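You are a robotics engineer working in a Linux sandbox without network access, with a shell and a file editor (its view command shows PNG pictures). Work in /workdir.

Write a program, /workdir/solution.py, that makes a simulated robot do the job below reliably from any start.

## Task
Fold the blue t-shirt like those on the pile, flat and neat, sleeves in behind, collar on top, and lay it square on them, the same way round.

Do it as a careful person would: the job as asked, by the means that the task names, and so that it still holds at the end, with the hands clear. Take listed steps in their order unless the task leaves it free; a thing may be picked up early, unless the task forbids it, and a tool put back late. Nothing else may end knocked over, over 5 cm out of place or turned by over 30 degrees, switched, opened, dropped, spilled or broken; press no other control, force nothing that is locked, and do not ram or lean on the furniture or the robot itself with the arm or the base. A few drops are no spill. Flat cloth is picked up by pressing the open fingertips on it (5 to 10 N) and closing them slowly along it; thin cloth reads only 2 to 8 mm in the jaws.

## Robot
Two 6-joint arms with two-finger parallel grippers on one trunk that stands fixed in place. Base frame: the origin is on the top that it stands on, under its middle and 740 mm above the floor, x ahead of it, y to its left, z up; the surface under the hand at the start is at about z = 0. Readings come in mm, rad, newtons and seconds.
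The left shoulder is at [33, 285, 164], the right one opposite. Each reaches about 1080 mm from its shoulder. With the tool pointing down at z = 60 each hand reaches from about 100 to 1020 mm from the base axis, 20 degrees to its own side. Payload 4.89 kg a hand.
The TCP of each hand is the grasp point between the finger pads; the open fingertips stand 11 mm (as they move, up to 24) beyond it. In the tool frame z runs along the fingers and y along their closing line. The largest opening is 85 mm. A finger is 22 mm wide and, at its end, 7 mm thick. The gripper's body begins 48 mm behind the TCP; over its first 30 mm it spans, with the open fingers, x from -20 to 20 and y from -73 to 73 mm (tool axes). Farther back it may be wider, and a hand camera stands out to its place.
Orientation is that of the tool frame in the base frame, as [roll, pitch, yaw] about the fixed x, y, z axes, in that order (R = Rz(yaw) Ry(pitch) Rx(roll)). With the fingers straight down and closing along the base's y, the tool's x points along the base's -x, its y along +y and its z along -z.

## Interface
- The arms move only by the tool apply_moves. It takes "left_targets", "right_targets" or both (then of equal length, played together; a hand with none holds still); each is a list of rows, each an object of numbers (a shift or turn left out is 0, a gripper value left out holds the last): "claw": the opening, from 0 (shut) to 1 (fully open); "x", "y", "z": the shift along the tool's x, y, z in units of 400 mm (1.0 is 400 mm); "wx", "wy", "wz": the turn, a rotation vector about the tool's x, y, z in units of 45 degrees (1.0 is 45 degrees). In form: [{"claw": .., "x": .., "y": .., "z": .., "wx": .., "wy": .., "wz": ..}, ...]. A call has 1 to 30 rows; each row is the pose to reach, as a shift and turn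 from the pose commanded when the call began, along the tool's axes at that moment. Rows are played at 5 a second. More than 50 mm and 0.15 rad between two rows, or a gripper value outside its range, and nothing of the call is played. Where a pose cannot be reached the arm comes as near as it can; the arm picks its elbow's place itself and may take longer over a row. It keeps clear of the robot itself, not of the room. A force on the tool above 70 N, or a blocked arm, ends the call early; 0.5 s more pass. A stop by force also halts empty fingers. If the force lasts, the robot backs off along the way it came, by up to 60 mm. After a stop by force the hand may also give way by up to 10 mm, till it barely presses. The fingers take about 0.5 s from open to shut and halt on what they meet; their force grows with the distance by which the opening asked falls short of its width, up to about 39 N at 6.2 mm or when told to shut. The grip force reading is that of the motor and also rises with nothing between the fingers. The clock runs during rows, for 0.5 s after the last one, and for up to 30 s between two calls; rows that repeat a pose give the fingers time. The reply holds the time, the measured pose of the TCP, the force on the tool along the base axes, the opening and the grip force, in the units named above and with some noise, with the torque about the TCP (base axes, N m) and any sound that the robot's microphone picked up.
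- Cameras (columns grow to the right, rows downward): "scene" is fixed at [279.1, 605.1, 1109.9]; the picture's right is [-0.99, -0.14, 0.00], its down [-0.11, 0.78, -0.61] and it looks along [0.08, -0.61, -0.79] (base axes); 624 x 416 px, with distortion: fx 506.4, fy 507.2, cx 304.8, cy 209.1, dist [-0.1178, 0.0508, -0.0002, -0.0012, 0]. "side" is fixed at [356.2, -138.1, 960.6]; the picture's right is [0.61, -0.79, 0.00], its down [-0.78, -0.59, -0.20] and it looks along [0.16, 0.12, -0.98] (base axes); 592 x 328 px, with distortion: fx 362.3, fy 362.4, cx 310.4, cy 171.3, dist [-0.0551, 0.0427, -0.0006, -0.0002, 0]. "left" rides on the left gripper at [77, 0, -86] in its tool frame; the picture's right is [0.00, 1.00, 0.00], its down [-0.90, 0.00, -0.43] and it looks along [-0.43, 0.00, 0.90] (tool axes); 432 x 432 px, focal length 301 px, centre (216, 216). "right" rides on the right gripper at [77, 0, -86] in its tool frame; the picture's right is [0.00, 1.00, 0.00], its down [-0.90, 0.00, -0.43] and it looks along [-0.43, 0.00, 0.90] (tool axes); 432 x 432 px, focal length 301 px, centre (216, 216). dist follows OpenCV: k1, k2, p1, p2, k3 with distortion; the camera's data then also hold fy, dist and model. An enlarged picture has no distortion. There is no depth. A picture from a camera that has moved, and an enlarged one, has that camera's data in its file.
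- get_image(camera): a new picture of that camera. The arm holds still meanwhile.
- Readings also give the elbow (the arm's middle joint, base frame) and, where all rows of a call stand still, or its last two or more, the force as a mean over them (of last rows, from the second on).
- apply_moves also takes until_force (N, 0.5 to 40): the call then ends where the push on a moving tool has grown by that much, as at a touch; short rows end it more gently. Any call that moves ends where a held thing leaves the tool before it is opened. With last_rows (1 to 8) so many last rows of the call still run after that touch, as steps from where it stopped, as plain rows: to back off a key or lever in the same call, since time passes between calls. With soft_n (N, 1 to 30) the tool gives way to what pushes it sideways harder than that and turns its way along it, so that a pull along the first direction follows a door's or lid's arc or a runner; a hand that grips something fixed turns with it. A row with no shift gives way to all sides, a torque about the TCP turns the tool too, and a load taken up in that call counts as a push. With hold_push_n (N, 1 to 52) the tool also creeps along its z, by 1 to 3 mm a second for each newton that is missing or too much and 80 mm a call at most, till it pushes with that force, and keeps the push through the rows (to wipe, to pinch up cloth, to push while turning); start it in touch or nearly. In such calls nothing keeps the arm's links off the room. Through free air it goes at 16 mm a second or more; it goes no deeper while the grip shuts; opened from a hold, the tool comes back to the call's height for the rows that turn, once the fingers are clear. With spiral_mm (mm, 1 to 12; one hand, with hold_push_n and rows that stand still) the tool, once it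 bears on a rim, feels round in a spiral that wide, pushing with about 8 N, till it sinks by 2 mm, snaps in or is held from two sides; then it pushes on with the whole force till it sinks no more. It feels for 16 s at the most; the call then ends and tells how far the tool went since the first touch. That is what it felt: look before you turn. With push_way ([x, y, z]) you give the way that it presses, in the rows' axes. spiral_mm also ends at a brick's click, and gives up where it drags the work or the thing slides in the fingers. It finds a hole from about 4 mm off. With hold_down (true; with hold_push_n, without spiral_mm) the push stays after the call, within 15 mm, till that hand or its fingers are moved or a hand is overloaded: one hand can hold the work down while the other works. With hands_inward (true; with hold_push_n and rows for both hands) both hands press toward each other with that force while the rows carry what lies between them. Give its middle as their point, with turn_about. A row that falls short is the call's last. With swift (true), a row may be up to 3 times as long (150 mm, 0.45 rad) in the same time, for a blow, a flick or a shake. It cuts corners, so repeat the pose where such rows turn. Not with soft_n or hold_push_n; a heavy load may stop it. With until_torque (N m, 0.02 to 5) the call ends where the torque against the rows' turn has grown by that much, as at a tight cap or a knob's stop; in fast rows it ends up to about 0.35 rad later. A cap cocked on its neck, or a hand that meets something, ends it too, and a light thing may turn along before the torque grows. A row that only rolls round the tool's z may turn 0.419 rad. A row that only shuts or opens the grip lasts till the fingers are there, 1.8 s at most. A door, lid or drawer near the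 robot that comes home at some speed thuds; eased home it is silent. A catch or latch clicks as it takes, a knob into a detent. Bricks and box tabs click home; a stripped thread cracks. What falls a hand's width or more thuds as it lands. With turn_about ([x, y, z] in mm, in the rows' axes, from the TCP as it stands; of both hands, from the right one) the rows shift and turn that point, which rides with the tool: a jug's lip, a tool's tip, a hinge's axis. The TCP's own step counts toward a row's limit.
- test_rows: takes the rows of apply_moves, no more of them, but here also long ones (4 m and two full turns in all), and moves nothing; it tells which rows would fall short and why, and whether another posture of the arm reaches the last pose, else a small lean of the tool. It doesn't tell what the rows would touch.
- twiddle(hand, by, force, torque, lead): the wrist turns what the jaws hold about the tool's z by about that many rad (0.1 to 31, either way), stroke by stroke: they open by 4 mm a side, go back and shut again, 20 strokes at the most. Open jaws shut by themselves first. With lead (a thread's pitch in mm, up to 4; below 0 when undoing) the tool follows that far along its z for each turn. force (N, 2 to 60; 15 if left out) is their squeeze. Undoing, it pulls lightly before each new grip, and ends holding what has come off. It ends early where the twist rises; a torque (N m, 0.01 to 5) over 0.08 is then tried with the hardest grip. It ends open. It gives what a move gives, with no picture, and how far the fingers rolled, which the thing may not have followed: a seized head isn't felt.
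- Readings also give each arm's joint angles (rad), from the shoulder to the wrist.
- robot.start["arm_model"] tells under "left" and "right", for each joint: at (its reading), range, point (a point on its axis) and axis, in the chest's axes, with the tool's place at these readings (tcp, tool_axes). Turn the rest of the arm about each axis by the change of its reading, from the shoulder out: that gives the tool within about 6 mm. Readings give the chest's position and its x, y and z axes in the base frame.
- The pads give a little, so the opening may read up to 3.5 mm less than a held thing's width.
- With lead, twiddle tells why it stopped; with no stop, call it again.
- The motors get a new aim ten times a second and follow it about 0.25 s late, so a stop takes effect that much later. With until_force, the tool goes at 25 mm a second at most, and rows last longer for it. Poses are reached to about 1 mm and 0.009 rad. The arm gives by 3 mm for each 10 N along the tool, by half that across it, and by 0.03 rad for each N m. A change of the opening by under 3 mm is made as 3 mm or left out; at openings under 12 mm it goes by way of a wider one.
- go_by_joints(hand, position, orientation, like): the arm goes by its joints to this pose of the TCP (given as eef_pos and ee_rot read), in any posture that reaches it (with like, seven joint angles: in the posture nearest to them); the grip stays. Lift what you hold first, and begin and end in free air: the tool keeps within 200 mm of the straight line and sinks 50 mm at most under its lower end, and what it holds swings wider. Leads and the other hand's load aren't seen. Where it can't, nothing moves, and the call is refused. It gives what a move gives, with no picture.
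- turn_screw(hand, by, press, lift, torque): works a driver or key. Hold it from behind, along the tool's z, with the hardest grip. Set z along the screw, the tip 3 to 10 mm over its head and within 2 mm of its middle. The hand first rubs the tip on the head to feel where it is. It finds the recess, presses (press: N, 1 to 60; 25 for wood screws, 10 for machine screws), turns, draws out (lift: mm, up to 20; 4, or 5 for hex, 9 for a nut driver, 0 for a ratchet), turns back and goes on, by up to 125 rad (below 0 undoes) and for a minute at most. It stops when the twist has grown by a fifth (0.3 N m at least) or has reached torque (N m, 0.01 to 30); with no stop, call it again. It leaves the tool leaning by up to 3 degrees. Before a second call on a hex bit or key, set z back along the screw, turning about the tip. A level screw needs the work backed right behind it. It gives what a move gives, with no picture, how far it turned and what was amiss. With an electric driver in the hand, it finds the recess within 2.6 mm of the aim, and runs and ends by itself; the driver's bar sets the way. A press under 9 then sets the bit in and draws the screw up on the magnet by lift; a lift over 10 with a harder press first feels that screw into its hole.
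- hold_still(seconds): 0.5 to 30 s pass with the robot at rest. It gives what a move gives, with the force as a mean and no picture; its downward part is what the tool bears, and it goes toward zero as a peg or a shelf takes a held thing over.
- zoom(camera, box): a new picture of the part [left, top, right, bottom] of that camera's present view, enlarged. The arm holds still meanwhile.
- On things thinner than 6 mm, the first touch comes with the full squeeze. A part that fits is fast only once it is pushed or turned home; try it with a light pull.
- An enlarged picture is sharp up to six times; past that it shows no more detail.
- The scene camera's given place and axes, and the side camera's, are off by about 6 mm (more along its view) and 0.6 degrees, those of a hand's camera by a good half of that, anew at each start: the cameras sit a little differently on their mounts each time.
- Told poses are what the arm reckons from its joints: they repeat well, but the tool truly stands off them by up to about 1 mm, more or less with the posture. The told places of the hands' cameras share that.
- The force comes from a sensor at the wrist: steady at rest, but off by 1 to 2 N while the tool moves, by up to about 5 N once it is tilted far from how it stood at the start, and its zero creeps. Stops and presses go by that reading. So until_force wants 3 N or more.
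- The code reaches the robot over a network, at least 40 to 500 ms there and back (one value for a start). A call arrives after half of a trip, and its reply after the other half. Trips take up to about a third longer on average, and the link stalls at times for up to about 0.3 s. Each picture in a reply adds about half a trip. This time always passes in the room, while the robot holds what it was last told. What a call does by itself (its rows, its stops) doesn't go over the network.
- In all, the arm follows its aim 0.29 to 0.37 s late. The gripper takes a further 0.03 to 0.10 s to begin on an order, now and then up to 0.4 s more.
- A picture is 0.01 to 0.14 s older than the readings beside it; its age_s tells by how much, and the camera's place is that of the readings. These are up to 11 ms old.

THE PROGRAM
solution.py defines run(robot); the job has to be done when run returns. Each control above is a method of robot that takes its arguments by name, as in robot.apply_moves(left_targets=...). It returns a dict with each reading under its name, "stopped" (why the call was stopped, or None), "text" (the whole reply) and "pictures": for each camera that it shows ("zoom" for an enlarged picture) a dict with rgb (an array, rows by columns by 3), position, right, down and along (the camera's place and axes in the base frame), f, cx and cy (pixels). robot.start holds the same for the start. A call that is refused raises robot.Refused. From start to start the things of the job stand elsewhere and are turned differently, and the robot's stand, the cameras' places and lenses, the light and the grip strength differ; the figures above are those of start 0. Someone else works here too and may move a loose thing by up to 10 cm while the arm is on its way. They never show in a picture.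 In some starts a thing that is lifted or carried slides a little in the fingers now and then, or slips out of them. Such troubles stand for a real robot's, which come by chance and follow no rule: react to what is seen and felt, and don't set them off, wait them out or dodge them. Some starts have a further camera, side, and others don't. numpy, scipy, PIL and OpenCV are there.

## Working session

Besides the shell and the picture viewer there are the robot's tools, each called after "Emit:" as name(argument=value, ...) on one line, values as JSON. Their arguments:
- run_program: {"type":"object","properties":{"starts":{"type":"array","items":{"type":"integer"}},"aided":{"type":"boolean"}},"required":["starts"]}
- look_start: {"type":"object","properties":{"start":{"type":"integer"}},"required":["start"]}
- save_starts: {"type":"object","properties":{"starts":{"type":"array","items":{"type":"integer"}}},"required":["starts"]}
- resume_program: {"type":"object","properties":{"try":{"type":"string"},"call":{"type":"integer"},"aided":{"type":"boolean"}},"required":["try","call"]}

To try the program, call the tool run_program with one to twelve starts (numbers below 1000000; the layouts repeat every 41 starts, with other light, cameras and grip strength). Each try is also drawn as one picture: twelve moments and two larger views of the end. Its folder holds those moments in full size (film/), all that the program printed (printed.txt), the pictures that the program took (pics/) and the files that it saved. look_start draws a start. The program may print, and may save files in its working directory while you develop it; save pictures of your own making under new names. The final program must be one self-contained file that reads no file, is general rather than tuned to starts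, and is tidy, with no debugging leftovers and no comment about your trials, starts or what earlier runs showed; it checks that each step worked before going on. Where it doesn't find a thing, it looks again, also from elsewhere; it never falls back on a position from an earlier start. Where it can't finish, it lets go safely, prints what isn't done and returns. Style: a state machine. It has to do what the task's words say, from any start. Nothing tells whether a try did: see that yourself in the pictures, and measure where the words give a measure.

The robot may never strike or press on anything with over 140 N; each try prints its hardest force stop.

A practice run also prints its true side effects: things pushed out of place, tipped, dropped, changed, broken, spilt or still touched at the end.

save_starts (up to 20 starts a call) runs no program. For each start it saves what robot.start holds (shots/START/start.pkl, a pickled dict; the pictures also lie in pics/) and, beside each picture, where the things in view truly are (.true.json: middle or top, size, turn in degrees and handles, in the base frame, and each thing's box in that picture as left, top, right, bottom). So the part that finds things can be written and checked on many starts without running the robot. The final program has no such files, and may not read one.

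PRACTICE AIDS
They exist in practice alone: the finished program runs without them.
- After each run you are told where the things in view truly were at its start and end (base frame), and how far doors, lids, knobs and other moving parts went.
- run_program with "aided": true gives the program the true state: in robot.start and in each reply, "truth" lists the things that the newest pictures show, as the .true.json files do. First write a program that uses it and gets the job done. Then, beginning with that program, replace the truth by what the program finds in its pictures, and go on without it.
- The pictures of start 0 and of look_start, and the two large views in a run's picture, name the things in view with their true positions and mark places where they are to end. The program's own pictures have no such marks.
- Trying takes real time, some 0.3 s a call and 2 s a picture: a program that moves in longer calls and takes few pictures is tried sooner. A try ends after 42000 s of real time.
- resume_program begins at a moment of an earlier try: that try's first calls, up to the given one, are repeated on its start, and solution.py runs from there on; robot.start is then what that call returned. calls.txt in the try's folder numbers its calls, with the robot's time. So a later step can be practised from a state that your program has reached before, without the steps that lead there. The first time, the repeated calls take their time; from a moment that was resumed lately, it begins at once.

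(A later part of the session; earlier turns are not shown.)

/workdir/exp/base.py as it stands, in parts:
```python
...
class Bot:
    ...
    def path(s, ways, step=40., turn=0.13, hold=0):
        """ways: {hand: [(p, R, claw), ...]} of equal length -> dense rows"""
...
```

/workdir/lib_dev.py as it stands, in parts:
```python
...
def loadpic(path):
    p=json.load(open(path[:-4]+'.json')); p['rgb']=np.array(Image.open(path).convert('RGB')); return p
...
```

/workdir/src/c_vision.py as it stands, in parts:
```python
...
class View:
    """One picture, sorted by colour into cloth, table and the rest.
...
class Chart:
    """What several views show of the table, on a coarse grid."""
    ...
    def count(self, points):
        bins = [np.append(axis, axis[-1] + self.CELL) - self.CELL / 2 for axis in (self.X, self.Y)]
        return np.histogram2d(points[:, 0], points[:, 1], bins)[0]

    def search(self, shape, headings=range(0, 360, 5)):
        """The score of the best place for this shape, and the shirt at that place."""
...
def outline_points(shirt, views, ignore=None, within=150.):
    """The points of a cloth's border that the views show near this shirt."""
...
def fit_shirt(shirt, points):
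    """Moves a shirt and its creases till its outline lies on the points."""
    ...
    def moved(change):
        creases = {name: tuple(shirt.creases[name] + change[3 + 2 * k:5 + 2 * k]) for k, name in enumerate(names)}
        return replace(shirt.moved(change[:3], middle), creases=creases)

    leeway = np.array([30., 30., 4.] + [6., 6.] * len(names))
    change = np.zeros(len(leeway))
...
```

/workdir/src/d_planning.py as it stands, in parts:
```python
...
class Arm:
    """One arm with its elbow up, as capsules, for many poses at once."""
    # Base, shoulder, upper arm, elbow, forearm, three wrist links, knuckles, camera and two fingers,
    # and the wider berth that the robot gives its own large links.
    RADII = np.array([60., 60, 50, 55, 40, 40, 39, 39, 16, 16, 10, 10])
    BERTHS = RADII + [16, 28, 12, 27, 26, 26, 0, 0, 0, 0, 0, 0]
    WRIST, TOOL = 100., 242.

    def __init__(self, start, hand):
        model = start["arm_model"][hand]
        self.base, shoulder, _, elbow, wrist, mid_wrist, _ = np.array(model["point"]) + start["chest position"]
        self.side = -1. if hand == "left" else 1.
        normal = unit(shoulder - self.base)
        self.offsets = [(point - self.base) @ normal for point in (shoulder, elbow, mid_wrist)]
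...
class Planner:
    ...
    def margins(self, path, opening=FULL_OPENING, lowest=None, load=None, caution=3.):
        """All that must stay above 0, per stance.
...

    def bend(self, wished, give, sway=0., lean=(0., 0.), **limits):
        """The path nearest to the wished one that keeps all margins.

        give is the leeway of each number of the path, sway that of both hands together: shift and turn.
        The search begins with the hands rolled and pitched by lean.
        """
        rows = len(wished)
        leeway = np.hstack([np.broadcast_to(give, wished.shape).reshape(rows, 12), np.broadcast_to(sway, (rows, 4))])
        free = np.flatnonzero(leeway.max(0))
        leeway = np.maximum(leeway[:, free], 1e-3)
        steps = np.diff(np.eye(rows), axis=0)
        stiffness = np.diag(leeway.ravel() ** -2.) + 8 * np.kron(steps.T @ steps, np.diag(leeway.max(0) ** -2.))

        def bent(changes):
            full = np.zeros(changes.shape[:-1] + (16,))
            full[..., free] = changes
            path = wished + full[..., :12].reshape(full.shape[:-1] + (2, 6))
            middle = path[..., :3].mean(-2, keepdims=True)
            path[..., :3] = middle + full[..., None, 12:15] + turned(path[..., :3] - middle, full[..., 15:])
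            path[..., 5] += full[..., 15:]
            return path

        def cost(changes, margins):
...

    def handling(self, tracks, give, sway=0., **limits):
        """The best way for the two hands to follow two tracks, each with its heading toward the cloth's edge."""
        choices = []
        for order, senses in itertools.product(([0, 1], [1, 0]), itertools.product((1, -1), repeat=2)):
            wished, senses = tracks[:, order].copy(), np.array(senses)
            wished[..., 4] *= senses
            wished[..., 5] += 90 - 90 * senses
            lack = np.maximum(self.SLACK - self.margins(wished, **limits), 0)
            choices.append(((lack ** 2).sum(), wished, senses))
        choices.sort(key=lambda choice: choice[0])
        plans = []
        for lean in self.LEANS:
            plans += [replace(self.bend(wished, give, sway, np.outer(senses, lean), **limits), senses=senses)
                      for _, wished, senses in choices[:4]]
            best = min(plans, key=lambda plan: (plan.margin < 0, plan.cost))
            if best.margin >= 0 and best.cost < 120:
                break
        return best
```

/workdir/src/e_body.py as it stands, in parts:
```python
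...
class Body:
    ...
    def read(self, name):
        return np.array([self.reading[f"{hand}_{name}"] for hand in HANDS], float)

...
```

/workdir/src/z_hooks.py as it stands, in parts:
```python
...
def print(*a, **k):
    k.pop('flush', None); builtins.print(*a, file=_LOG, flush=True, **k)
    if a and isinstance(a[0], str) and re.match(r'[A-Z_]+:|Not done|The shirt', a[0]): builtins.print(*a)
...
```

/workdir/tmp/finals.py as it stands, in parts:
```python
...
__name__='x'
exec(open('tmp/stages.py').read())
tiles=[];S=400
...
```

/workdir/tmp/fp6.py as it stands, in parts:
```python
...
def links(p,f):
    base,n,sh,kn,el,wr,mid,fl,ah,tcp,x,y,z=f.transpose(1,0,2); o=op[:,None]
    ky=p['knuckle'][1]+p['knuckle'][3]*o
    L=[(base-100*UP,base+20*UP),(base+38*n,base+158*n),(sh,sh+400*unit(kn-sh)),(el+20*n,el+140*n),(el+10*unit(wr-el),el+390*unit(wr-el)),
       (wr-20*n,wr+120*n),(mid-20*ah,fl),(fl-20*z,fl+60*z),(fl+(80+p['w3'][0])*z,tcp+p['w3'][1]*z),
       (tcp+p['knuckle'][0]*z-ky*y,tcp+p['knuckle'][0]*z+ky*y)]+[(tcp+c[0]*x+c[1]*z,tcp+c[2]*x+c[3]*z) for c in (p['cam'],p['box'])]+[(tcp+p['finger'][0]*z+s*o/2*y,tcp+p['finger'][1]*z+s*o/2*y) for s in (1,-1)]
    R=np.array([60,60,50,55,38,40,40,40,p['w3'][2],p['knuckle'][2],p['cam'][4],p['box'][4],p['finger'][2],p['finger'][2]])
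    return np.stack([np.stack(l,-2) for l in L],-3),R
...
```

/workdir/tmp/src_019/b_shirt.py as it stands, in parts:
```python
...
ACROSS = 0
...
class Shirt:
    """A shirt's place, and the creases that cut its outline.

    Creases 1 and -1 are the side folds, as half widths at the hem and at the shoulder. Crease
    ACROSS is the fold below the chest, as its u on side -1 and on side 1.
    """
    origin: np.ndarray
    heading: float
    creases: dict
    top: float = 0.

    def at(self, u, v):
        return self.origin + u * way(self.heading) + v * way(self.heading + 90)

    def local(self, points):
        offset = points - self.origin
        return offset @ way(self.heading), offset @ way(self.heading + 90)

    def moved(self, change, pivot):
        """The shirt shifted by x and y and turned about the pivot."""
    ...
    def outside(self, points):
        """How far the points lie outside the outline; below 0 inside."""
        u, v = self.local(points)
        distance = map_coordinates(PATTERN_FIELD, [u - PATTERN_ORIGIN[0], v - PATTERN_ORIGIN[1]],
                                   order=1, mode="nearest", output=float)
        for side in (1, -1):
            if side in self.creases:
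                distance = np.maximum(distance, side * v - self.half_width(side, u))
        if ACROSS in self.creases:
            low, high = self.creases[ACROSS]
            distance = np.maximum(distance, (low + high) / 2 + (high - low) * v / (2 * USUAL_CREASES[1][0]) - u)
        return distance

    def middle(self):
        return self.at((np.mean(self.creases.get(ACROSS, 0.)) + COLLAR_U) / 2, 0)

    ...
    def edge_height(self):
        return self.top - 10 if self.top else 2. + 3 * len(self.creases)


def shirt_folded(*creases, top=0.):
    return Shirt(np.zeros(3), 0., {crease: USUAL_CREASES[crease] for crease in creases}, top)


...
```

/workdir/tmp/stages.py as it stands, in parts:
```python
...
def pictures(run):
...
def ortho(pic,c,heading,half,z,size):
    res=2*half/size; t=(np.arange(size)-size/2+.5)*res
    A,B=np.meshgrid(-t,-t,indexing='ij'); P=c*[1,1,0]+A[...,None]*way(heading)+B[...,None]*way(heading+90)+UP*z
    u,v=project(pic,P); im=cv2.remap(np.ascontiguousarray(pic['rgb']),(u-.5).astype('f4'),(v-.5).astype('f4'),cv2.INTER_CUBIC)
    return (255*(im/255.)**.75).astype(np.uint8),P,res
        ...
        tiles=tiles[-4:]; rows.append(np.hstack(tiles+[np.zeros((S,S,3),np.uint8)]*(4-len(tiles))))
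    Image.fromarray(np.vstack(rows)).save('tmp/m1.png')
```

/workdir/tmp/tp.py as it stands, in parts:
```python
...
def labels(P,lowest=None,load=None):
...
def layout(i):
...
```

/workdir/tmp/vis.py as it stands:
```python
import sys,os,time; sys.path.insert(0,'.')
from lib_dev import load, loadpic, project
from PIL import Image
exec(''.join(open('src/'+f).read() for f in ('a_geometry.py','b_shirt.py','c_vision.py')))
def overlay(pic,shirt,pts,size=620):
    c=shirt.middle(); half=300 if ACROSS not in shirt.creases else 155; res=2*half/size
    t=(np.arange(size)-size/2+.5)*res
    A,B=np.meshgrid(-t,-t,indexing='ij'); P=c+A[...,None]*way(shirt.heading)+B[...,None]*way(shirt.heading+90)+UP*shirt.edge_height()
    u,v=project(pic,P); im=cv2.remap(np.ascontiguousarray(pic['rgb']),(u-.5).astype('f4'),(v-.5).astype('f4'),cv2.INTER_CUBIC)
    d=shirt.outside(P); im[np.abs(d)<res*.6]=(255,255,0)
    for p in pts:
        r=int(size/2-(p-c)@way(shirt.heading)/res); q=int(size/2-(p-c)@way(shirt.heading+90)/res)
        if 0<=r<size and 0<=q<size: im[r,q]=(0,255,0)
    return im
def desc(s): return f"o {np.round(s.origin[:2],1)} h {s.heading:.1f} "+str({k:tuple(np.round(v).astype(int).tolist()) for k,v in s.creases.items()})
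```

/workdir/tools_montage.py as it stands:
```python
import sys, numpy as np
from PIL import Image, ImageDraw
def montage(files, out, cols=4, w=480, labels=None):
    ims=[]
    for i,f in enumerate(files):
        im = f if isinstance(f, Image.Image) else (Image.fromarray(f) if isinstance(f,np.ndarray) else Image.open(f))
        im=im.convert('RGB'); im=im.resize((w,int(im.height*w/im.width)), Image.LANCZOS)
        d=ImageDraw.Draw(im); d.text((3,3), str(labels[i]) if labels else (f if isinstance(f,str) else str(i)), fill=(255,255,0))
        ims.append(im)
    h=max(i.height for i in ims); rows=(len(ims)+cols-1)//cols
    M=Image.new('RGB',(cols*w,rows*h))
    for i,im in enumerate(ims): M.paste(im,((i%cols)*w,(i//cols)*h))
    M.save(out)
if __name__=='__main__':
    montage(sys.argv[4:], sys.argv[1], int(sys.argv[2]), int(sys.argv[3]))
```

View /workdir/runs/022_start230/film.png

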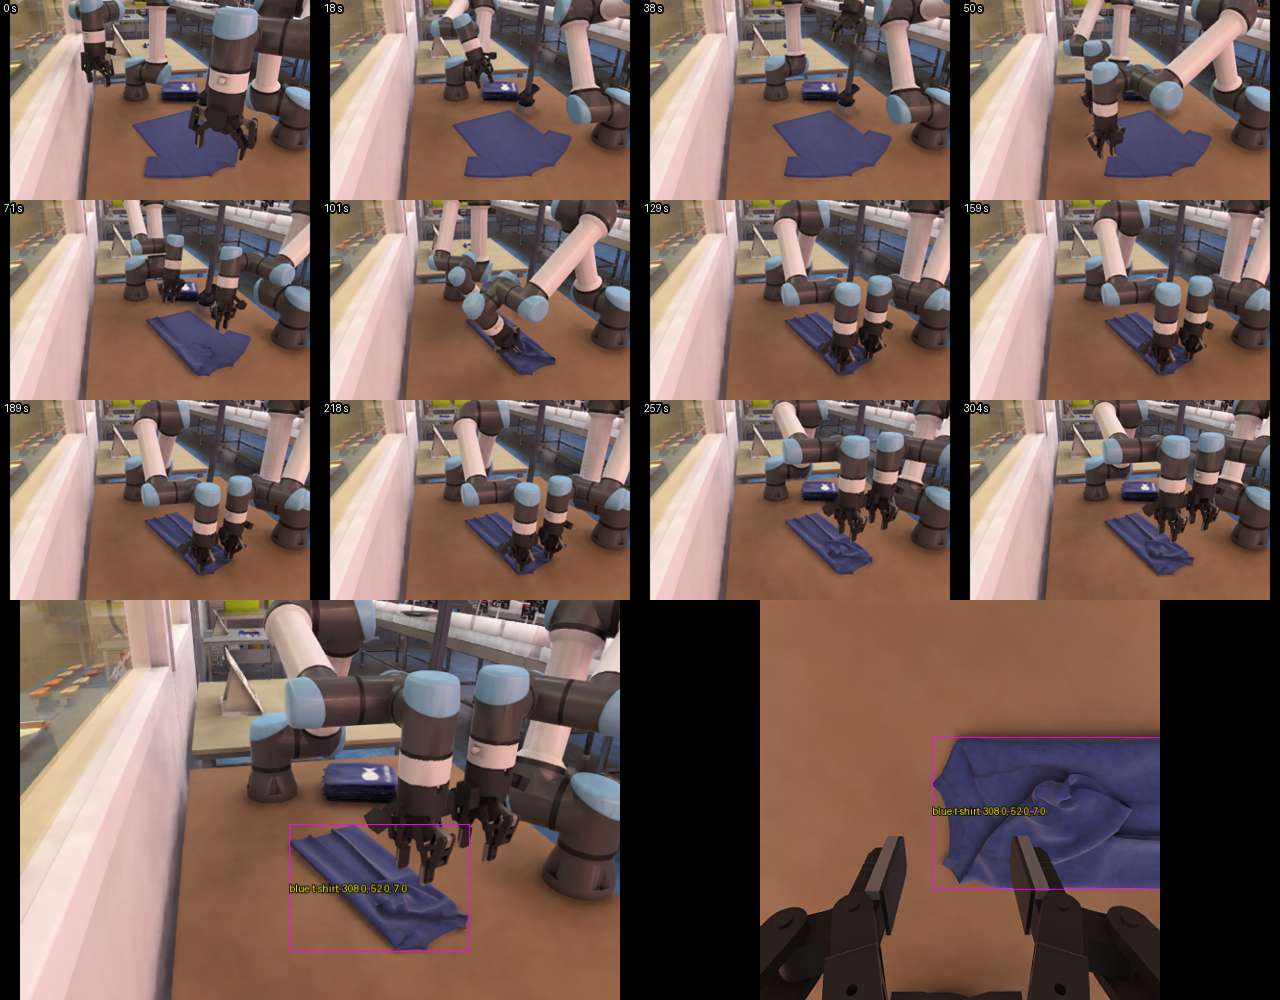

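```bash
cd /workdir && cat > tmp/c224.py <<'E'
import sys
__name__='x'
exec(open('tmp/tp.py').read())
d,P,shirt,pile=layout(19)
for st in ([[27,-201,99,-8,0,-63],[-113,-275,110,-12,-6,-61]],[[30,-214,88,-9,-4,-63],[-112,-284,98,-12,-8,-62]],[[39,-239,75,-8,-13,-63],[-109,-299,83,-13,-12,-61]]):
    m=P.margins(np.array([st],float),0.,caution=0)[0]; L=labels(P); print([(L[k],round(m[k])) for k in np.argsort(m)[:7]])
E
python3 tmp/c224.py; cat > tmp/grips.py <<'E'
import glob,re,os,sys
for run in sorted(r for a in sys.argv[1:] for r in glob.glob('runs/'+a)):
    f=run+('/dev.log' if os.path.exists(run+'/dev.log') else '/printed.txt'); T=[l for l in open(f) if 'TEXT' not in l]; out=[]
    for k,l in enumerate(T):
        if ' P ' in l and ' n=3 ' not in l:
            g=lambda l:re.search(r'open \[(.*?)\]',l)[1].split() if 'open [' in l else ['-','-']
            r=lambda l:[int(x.split()[3]) for x in re.findall(r'[LR]\[(.*?)\]',l)]
            try: dr=[b-a for a,b in zip(r(l),r(T[k+3]))]
            except: dr=[]
            out.append('/'.join(g(T[k+1]))+(f' r{r(l)}d{dr}' if dr and max(map(abs,dr+r(l)))>9 else ''))
    print(run[5:],' | '.join(out[:4]))
E
python3 tmp/grips.py '021_*' '022_*'; ls runs/022_start224/film; sed -n 76,79p runs/022_start224/calls.txt | cut -c1-300
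```

```text
[('Rwall:elbow', -12), ('Rwall:fore', -11), ('pair:cam-cam', 17), ('pair:w3-cam', 20), ('Rself:knuckle-shoulder', 22), ('Rself:f1-shoulder', 29), ('Rself:knuckle-upper', 32)]
[('Rwall:elbow', -11), ('Rwall:fore', -10), ('Rself:knuckle-shoulder', 14), ('pair:cam-cam', 18), ('pair:w3-cam', 21), ('Rself:f1-shoulder', 22), ('Rself:knuckle-upper', 24)]
[('Rwall:elbow', -3), ('Rwall:fore', -2), ('Rself:knuckle-shoulder', 5), ('Rself:f1-shoulder', 15), ('Rself:knuckle-upper', 16), ('pair:cam-cam', 17), ('pair:w3-cam', 19)]
021_start100 2.4/4.8 | 4.1/4.8 | 4.3/4.1 r[-4, -8]d[4, 12] | 8./8.4
021_start101 2.7/4.8 | 3.1/4.4 r[0, 28]d[0, -28] | 2.7/2. r[0, 0]d[-6, -30] | 7.1/6.5 r[11, -9]d[3, 27]
021_start104 2.5/4.7 r[22, 0]d[-22, 0] | 4./5.3 | 4./5.3 r[-7, -7]d[21, 0] | 6.5/7.1
021_start106 2.8/4.9 | 4.5/3.5 | 2.8/4.5 r[-3, -6]d[3, 10] | 6.6/6.3
021_start107 4.4/4. r[0, 0]d[15, 0] | 2./3.6 r[-25, -12]d[25, 12] | 5.6/4. r[0, 0]d[6, -14] | 10./7.6 r[-2, -1]d[-7, 23]
021_start109 3.6/5. | 4./4.3 | 2.3/2. | 7.3/7.6
021_start114 4.2/4.6 r[0, 0]d[-20, 0] | 1.9/4.6 r[-14, 0]d[14, 0] | 2.3/5.3 r[27, -14]d[-16, 25] | 7.2/8.4 r[0, 0]d[-5, 19]
021_start119 4.6/4.9 | 4.2/4.9 | 4.2/4.2 | 6.5/8.
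021_start84 3.9/4.8 | 1.7/3.6 r[-11, 0]d[11, 0] | 3.9/3.1 r[-2, -3]d[10, 3] | 6.7/6.7
021_start87 2.4/4.8 | 3.6/4.5 | 3.6/3.9 r[-1, -11]d[5, 11] | 6.3/8.4
021_start89 3.9/4.7 | 2.9/3.9 | 4.7/1.6 r[0, 0]d[7, -10] | 6.8/6. r[-18, -16]d[4, -7]
021_start91 3.5/3.8 | 3.5/4.8 | 4.5/2.6 | 7.7/7.
022_start206 4.1/4.3 | 1.9/4.3 | 3.1/4.3 | 7.2/7.2
022_start211 4./5.2 | 2.7/4. | 2.1/2.1 | 7.1/6.7
022_start212 3.1/4.7 | 2.3/3.9 | 3.6/2.1 r[0, 0]d[9, -10] | 6.5/6.8 r[-5, 19]d[5, -1]
022_start215 4./4. | 4./5.2 | 4.3/1.9 | 6.8/9.2
022_start216 2.7/5.1 | 3.1/4.8 | 2./4.8 | 7.5/6.5
022_start220 4./4.8 | 2.7/4.8 | 4./5.2 | 6.7/6.3
022_start224 2./4.3 | 3.6/4.3 r[0, 22]d[0, -22] | 2.3/1.6 r[0, 1]d[-8, -32] | 5.9/6.8 r[-13, 4]d[5, -16]
022_start228 2.9/4.7 | 3.6/4.7 | 2.9/5. | 7.6/6.8
022_start230 4./5. r[0, 0]d[14, 6] | 2./5. r[-21, -10]d[20, 10] | 5.3/0. | 4.3/0.
022_start233 4./4.8 | 4./5.3 | 2./4.4 r[11, -1]d[-9, 1] | 6.4/8.8
022_start238 4.3/4.8 | 3.6/3.6 | 4.1/4.1 | 7.1/7.1
022_start244 2.8/4.8 | 2.8/4.4 | 2.4/2. | 6.8/7.6
00_0s.png
01_17s.png
02_47s.png
03_76s.png
04_101s.png
05_124s.png
06_166s.png
07_195s.png
08_213s.png
09_228s.png
10_250s.png
11_262s.png
76 161.2 s apply_moves
77 165.8 s apply_moves
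78 166.7 s apply_moves
79 167.7 s apply_moves
```

```bash
cd /workdir && python3 tools_montage.py tmp/m2.png 2 800 runs/022_start224/film/06_166s.png runs/022_start224/film/11_262s.png; grep -n "wall" runs/022_start224/dev.log | head -3
```

```text
(no output)
```

View /workdir/tmp/m2.png

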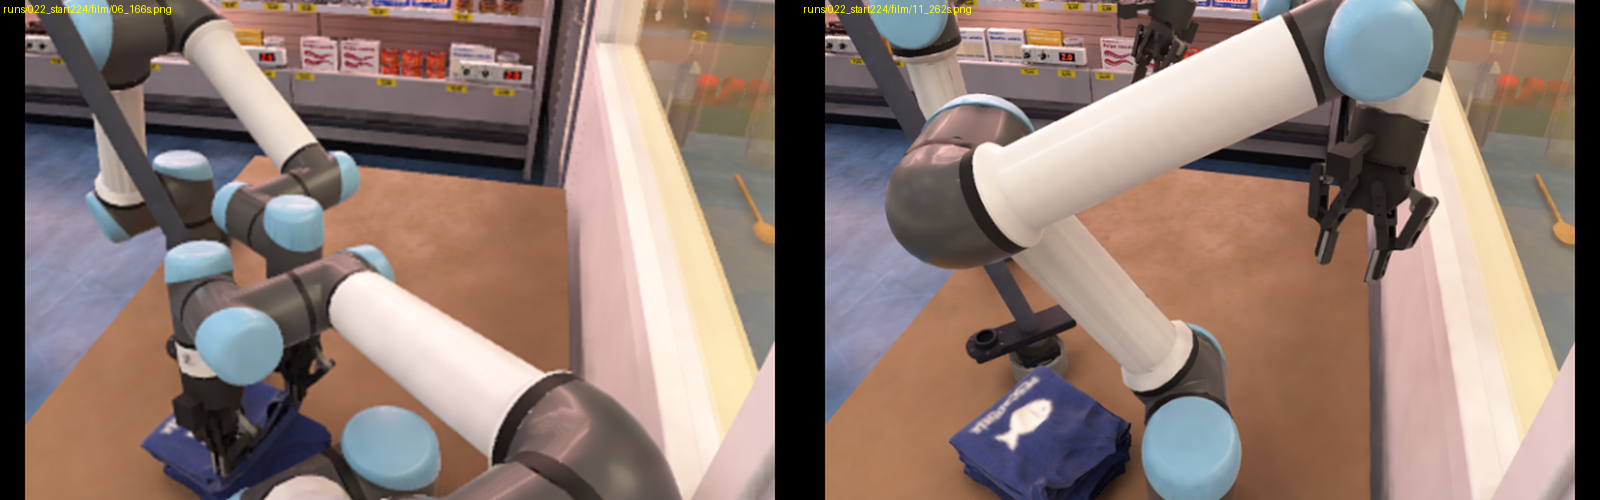

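```bash
cd /workdir && cat > tmp/strips.py <<'E'
"""strips.py n run_glob...: the first inspection with n creases of each try"""
import sys
N=int(sys.argv[1]); A=sys.argv[2:]
__name__='x'
exec(open('tmp/stages.py').read())
tiles=[];S=460 if N<3 else 300
for run in sorted(r for a in A for r in glob.glob('runs/'+a)):
    L=[(f,s) for st,f,s in pictures(run) if st=='inspect' and s is not None and len(s.creases)==N]
    if not L: continue
    f,s=L[0]; im,P,res=ortho(loadpic(f),s.middle(),s.heading,245 if N<3 else 135,s.edge_height(),S)
    im=np.ascontiguousarray(im[:,100:-100] if N<3 else im[:,20:-20])
    g=im.astype('f4'); im=np.clip(g+1.2*(g-cv2.GaussianBlur(g,(0,0),5)),0,255).astype('u1')
    cv2.putText(im,run[14:],(4,14),0,.45,(255,255,255),1); tiles.append(im)
while len(tiles)%6: tiles.append(np.zeros_like(tiles[0]))
Image.fromarray(np.vstack([np.hstack(tiles[i:i+6]) for i in range(0,len(tiles),6)])).save('tmp/m1.png')
E
python3 tmp/strips.py 2 '022_*'; for r in runs/022_*; do echo ${r:14} $(grep -o "'top_z': [0-9]*" $r/dev.log | cut -d' ' -f2 | head -6 | tail -4); done
```

```text
206 20 26 39 99
211 20 23 39 94
212 20 34 34 96
215 20 22 39 96
216 20 29 37 94
220 20 24 37 94
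224 8 29 34 52
228 20 24 40 99
230 21 37 37 37
233 20 25 42 101
238 21 25 36 94
244 20 23 37 94
```

View /workdir/tmp/m1.png

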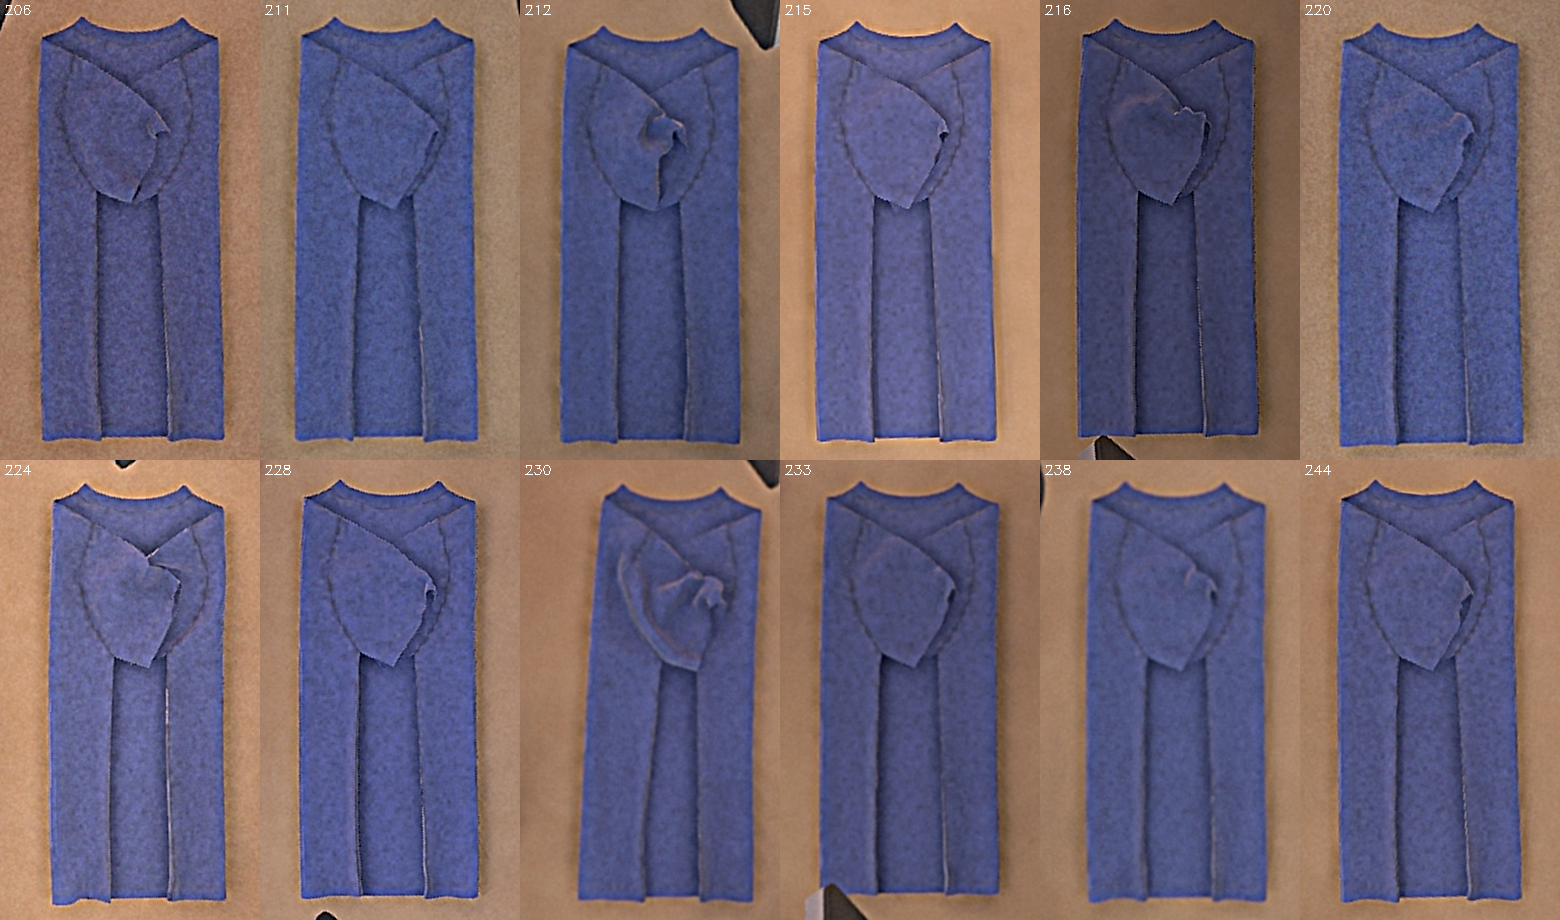

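```bash
cd /workdir && for s in 212 206; do awk '/== fold_side/{n++} n==2' runs/022_start$s/dev.log | grep -v "TEXT\|look\|clash" | head -12 | sed -e 's/err .* open/open/; s/w=[0-9]* //' | cut -c1-200; done; awk '/== stack/{n++} n==1' runs/022_start238/dev.log | grep -v "TEXT\|look\|clash" | head -14 | sed -e 's/w=[0-9]* //' | cut -c1-200; grep -h "shirt o\|pile o" runs/022_start238/dev.log | tail -2
```

```text
== fold_side
   plan cost 22 margin 10 senses [1 1]
  [40] t=78.5 n=24  L[145 212  71 -11   0 156] R[  99 -102   72    0    0  155] open [33.5 34.1] Fz [-1.4  0. ]
  [44] t=81.2 n=3  L[146 210   7 -10   0 156] R[  98 -102    6    0    0  155] open [33.5 34.1] Fz [-0.6 -0.2]
  [45] t=82.7 n=3 P L[147 210   2 -10   0 156] R[  99 -101    1    0    0  155] open [34.1 34.3] Fz [5.3 3.3]
  [46] t=85.8 n=7 P L[160 205   4  -9   0 157] R[ 111 -108    3    0    0  155] open [2.3 3.9] Fz [2.  1.8]
  [47] t=87.2 n=2  L[170 201  35  -5  -5 156] R[ 117 -110   12    0   -5  155] open [2.3 3.9] Fz [-1.2  0.1]
  [48] t=90.5 n=12  L[368 108  54   0 -33 155] R[ 186 -142   23    0  -33  155] open [2.1 3.9] Fz [1.2 0.4]
  [49] t=91.8 n=2  L[376 104  21   0 -38 155] R[ 189 -144   13    0  -38  155] open [2.1 3.9] Fz [1.9 1.1]
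  [50] t=94.8 n=7  L[386 101  21   0  -8 155] R[ 199 -148   12    0   -8  155] open [32.5 35.1] Fz [0.2 0. ]
  [51] t=96.7 n=5  L[440  76  19   0  -8 155] R[ 253 -173   12    0   -8  155] open [32.8 35.1] Fz [ 1.2 -0.5]
  [52] t=98.1 n=2  L[441  75  90   0  -8 155] R[ 253 -173   82    0   -8  155] open [32.8 35.1] Fz [-0.5 -0.9]
== fold_side
   plan cost 0 margin 24 senses [1 1]
  [35] t=58.6 n=14  L[271  21 260  13   0  95] R[ 308 -337  259    0    0  140] open [34.1 34.3] Fz [1.1 0.5]
  [36] t=62.0 n=14  L[ 148   90   71    0    0 -170] R[ 287 -194   73    0    0 -170] open [34.1 34.3] Fz [0.1 0. ]
  [40] t=63.8 n=4  L[ 147   89    7    0    0 -170] R[ 287 -194    7    0    0 -170] open [34.1 34.3] Fz [0.5 0.3]
  [41] t=65.2 n=3 P L[ 147   90    2    0    0 -170] R[ 287 -194    1    0    0 -170] open [34.1 34.3] Fz [2.8 2.7]
  [42] t=72.1 n=7 P L[ 161   91    3    0    0 -170] R[ 301 -191    2    0    0 -170] open [1.9 4.3] Fz [3.5 7.3]
  [43] t=73.2 n=2  L[ 173   94   36    0   -5 -170] R[ 306 -191   13    0   -5 -170] open [1.9 4.3] Fz [ 0.5 -1.3]
  [44] t=76.2 n=12  L[ 391  133   53    0  -33 -170] R[ 385 -178   24    0  -33 -170] open [1.9 4.1] Fz [1.3 0.4]
  [45] t=77.3 n=2  L[ 399  133   20    0  -38 -170] R[ 387 -177   12    0  -38 -170] open [1.9 4.1] Fz [2.  0.1]
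  [46] t=80.1 n=7  L[ 410  136   21    0   -8 -170] R[ 397 -175   13    0   -8 -170] open [35.3 35.3] Fz [ 0.  -0.2]
  [47] t=81.8 n=5  L[ 469  146   20    0   -8 -170] R[ 457 -165   11    0   -8 -170] open [35.3 35.3] Fz [0.2 0.4]
== stack
  [66] t=124.6 n=8  L[331 480 330   0   0  90] R[ 415 -397  268   25    0   90] err [ 0.8  0.5 -0.1][ 0.8 -0.6  0.2] open [84.8 85.3] Fz [-1.  -0.8]
   plan cost 5 margin 10 senses [ 1 -1]
  [68] t=130.2 n=13  L[395 178 258   0   3   4] R[ 358 -273  249   13   -3   94] err [ 0.4  0.2 -2.2][-0.1 -0.4 -0.9] open [46.1 46.3] Fz [-0.4 -0.7]
  [69] t=133.5 n=13  L[ 458 -126   69    0    7  -82] R[ 301 -148   68    0   -7   98] err [0.3 0.3 1.3][0.1 0.5 0.7] open [46.1 46.3] Fz [0.2 0.6]
  [73] t=135.2 n=3  L[ 458 -126    8    0    6  -82] R[ 302 -149    8    0   -6   98] err [ 0.7  0.2 -0.4][ 0.9 -0.1 -0. ] open [46.1 46.3] Fz [1.2 1. ]
  [74] t=136.5 n=3 P L[ 458 -125    3    0    7  -82] R[ 302 -148    3    0   -6   98] err [-0.3  0.6 -4.8][-0.6  0.6 -4.9] open [46.1 46.3] Fz [4.9 1.9]
  [75] t=139.0 n=9 P L[ 456 -106    7    0   14  -82] R[ 301 -128    8    0  -14   98] err [ 0.4 -0.9 -0.6][ 1.5 -0.1 -0.9] open [7.1 7.6] Fz [7.4 8. ]
  [76] t=140.3 n=2  L[453 -97  72   0  14 -82] R[ 295 -120   71    1  -14   98] err [-0.6  1.3 -2.5][-1.7  0.8 -3.4] open [7.1 7.1] Fz [-0.3 -0.5]
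  [77] t=144.2 n=16  L[ 398 -256  254   -1   11  -42] R[ 294 -373  255    0  -15  139] err [-1.3 -0.8 -0.1][-0.8  0.5  0.7] open [6.9 6.9] Fz [ 0.1 -0.4]
  [78] t=147.9 n=15  L[ 420 -350  102    0    2  -32] R[ 337 -487  103    1   -3  148] err [1.3 0.5 0. ][ 0.6 -1.5  1.4] open [6.9 6.9] Fz [-0.1  0.2]
  [79] t=149.0 n=2  L[ 432 -360   73   -1    0  -31] R[ 350 -493   72    0    0  149] err [-0.3 -0.7  3.3][-0.6  0.5  2.2] open [7.1 7.1] Fz [5.9 7.7]
  [80] t=151.2 n=5  L[ 458 -375   65   -1   -1  -31] R[ 376 -510   62    0    0  148] err [-0.8 -0.   1. ][ 0.  -0.6 -2. ] open [60.8 60.8] Fz [8.1 2.7]
  [81] t=152.5 n=2  L[ 459 -374   85   -1   -3  -31] R[ 376 -510   89    0    0  148] err [ 0.8  0.4 -4.2][ 0.  -0.4 -0. ] open [60.1 59.6] Fz [-0.5  0.2]
   shirt o [312.7 276.6] h -80.7 {1: (106, 94), -1: (91, 97), 0: (231, 235)} box [368.6 -61.3] -81.8 219x192 top 0.0
   pile o [  59.  -216.5] h -32.1 {1: (70, 95), -1: (82, 96), 0: (226, 226)} box [ 345.3 -398.2] -31.4 226x183 top 55.4
```

```bash
cd /workdir && cp -r src src_022 && python3 - <<'E'
def sub(f,a,b):
    s=open(f).read(); assert s.count(a)>=1,(f,a); open(f,'w').write(s.replace(a,b))
P='src/d_planning.py'; J='src/f_job.py'; B='src/b_shirt.py'; V='src/c_vision.py'; E='src/e_body.py'
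sub(P,"26, 26, 0, 0, 0, 0, 0, 0]","26, 26, 0, 0, 0, 9, 0, 0]")
sub(P,"and the wider berth that the robot gives its own large links.","and the wider berth that the arms give each other.")
sub(P,"def bend(self, wished, give, sway=0., lean=(0., 0.), **limits):","def bend(self, wished, give, sway=0., lean=(0., 0.), tied=(), **limits):")
sub(P,"""        The search begins with the hands rolled and pitched by lean.
""","""        The search begins with the hands rolled and pitched by lean. In the tied rows a hand's roll is kept alike.
""")
sub(P,"""np.diag(leeway.max(0) ** -2.))
""","""np.diag(leeway.max(0) ** -2.))
        ties = np.eye(rows)[list(tied)]
        stiffness += np.kron((ties - ties[:1]).T @ (ties - ties[:1]), np.diag(np.isin(free, (3, 9)) / 8.))
""")
sub(P,"np.outer(senses, lean), **limits), senses=senses)","np.outer(senses, lean), tied, **limits), senses=senses)")
sub(P,"def handling(self, tracks, give, sway=0., **limits):","def handling(self, tracks, give, sway, tied, **limits):")
# hem
sub(B,"""    ACROSS is the fold below the chest, as its u on side -1 and on side 1.
""","""    ACROSS is the fold below the chest, as its u on side -1 and on side 1. hem is the u of the
    hem, which draws in as the cloth is folded.
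""")
sub(B,"    top: float = 0.\n","    top: float = 0.\n    hem: float = 1.\n")
sub(B,"""        for side in (1, -1):
            if side in self.creases:
                distance""","""        distance = np.maximum(distance, self.hem - u)
        for side in (1, -1):
            if side in self.creases:
                distance""")
sub(V,"""change[3 + 2 * k:5 + 2 * k]) for k, name in enumerate(names)}
        return replace(shirt.moved(change[:3], middle), creases=creases)

    leeway = np.array([30., 30., 4.] + [6., 6.] * len(names))""","""change[4 + 2 * k:6 + 2 * k]) for k, name in enumerate(names)}
        return replace(shirt.moved(change[:3], middle), hem=shirt.hem + change[3], creases=creases)

    leeway = np.array([30., 30., 4., 6.] + [6., 6.] * len(names))""")
sub(B,"for crease in creases}, top)","for crease in creases}, top, 4. * len(creases))")
sub(B,"hem: float = 1.","hem: float = 0.")
E
cat > tmp/refit.py <<'E'
import sys
A=sys.argv[1:]
__name__='x'
exec(open('tmp/stages.py').read())
np.set_printoptions(precision=1,suppress=True)
for run in sorted(r for a in A for r in glob.glob('runs/'+a)):
    txt=open(run+'/dev.log').read(); mounts=eval(re.search(r'mounts (.*)',txt)[1]); necks=re.findall(r"'neck': (\[.*?\])",txt)[1:]
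    L=pictures(run); pile=[s for st,f,s in L if s is not None and s.top][-1]; out=[]
    for (f,s),neck in zip([(f,s) for st,f,s in L if st=='inspect' and s is not None],necks):
        if len(s.creases)!=2: continue
        v=View(loadpic(f),np.array(mounts['left' if 'left' in f else 'right'])); ch=Chart([v],ignore=pile)
        c=ch.search(shirt_folded(*s.creases),s.heading+np.arange(-36,37,3))[1]; pts=outline_points(c,[v],pile); n=fit_shirt(c,pts)
        print(run[14:],{k:np.round(x).tolist() for k,x in n.creases.items()},'hem',round(n.hem,1),'neck',np.array(n.local(np.array(eval(neck),float))),'was',np.array(s.local(np.array(eval(neck),float))),np.percentile(n.outside(pts),[1,5,95,99]))
E
cat tmp/vis.py | head -5; python3 tmp/refit.py '022_*'
```

```text
import sys,os,time; sys.path.insert(0,'.')
from lib_dev import load, loadpic, project
from PIL import Image
exec(''.join(open('src/'+f).read() for f in ('a_geometry.py','b_shirt.py','c_vision.py')))
def overlay(pic,shirt,pts,size=620):
206 {1: [95.0, 99.0], -1: [99.0, 91.0]} hem 6.1 neck [438.6   0.1] was [435.2  -0.8] [-3.1 -2.3  2.1  2.8]
211 {1: [93.0, 91.0], -1: [102.0, 94.0]} hem 6.8 neck [436.6   0.2] was [432.9   1.3] [-3.3 -2.4  2.3  3. ]
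212 {1: [97.0, 96.0], -1: [99.0, 93.0]} hem 6.3 neck [436.6  -2.2] was [433.2  -1.1] [-3.1 -2.1  1.9  2.7]
215 {1: [96.0, 96.0], -1: [97.0, 89.0]} hem 6.1 neck [438.1  -2. ] was [434.7  -1.6] [-3.4 -2.2  2.1  3.1]
216 {1: [95.0, 91.0], -1: [98.0, 94.0]} hem 7.6 neck [439.4   0.5] was [435.6   0.6] [-3.1 -2.3  2.1  2.7]
220 {1: [98.0, 94.0], -1: [97.0, 95.0]} hem 7.9 neck [440.2   0.8] was [436.5   1.1] [-2.8 -2.   1.9  2.6]
224 {1: [89.0, 90.0], -1: [98.0, 97.0]} hem 8.4 neck [438.9   1.5] was [435.4   0.8] [-3.4 -2.4  2.3  5.2]
228 {1: [94.0, 94.0], -1: [99.0, 92.0]} hem 7.6 neck [439.6  -0.5] was [435.9  -0.3] [-2.6 -2.   1.9  2.4]
230 {1: [98.0, 78.0], -1: [91.0, 95.0]} hem 8.8 neck [439.3  -0.7] was [431.7 -21.6] [-4.  -2.7  2.4  3. ]
230 {1: [95.0, 78.0], -1: [95.0, 96.0]} hem 15.5 neck [440.7   1.8] was [426.2 -38.3] [-4.  -2.4  1.9  2.7]
230 {1: [95.0, 78.0], -1: [94.0, 96.0]} hem 15.9 neck [441.2   1.9] was [426.5 -39.1] [-4.6 -2.7  2.   2.8]
230 {1: [95.0, 78.0], -1: [95.0, 96.0]} hem 15.3 neck [441.5   2.3] was [427.3 -36.5] [-5.  -2.7  2.1  3. ]
230 {1: [95.0, 77.0], -1: [95.0, 97.0]} hem 16.2 neck [441.3   2. ] was [426.2  59.3] [-6.6 -3.   2.   3. ]
230 {1: [92.0, 75.0], -1: [99.0, 98.0]} hem 16.9 neck [441.7  -1.7] was [426.1  64.5] [-9.6 -2.7  2.1  3. ]
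230 {1: [91.0, 74.0], -1: [99.0, 98.0]} hem 14.9 neck [441.9  -1.6] was [428.1  61. ] [-9.4 -2.7  2.2  3.1]
233 {1: [94.0, 93.0], -1: [99.0, 95.0]} hem 8.0 neck [439.4   0.8] was [435.7   0.5] [-3.  -2.1  2.1  2.7]
238 {1: [95.0, 93.0], -1: [99.0, 96.0]} hem 5.6 neck [439.6   0.6] was [436.7  -0.7] [-3.4 -2.3  2.2  3.3]
244 {1: [95.0, 93.0], -1: [99.0, 93.0]} hem 6.2 neck [436.9   2.5] was [433.7   1.9] [-3.5 -2.4  2.3  3.3]
```

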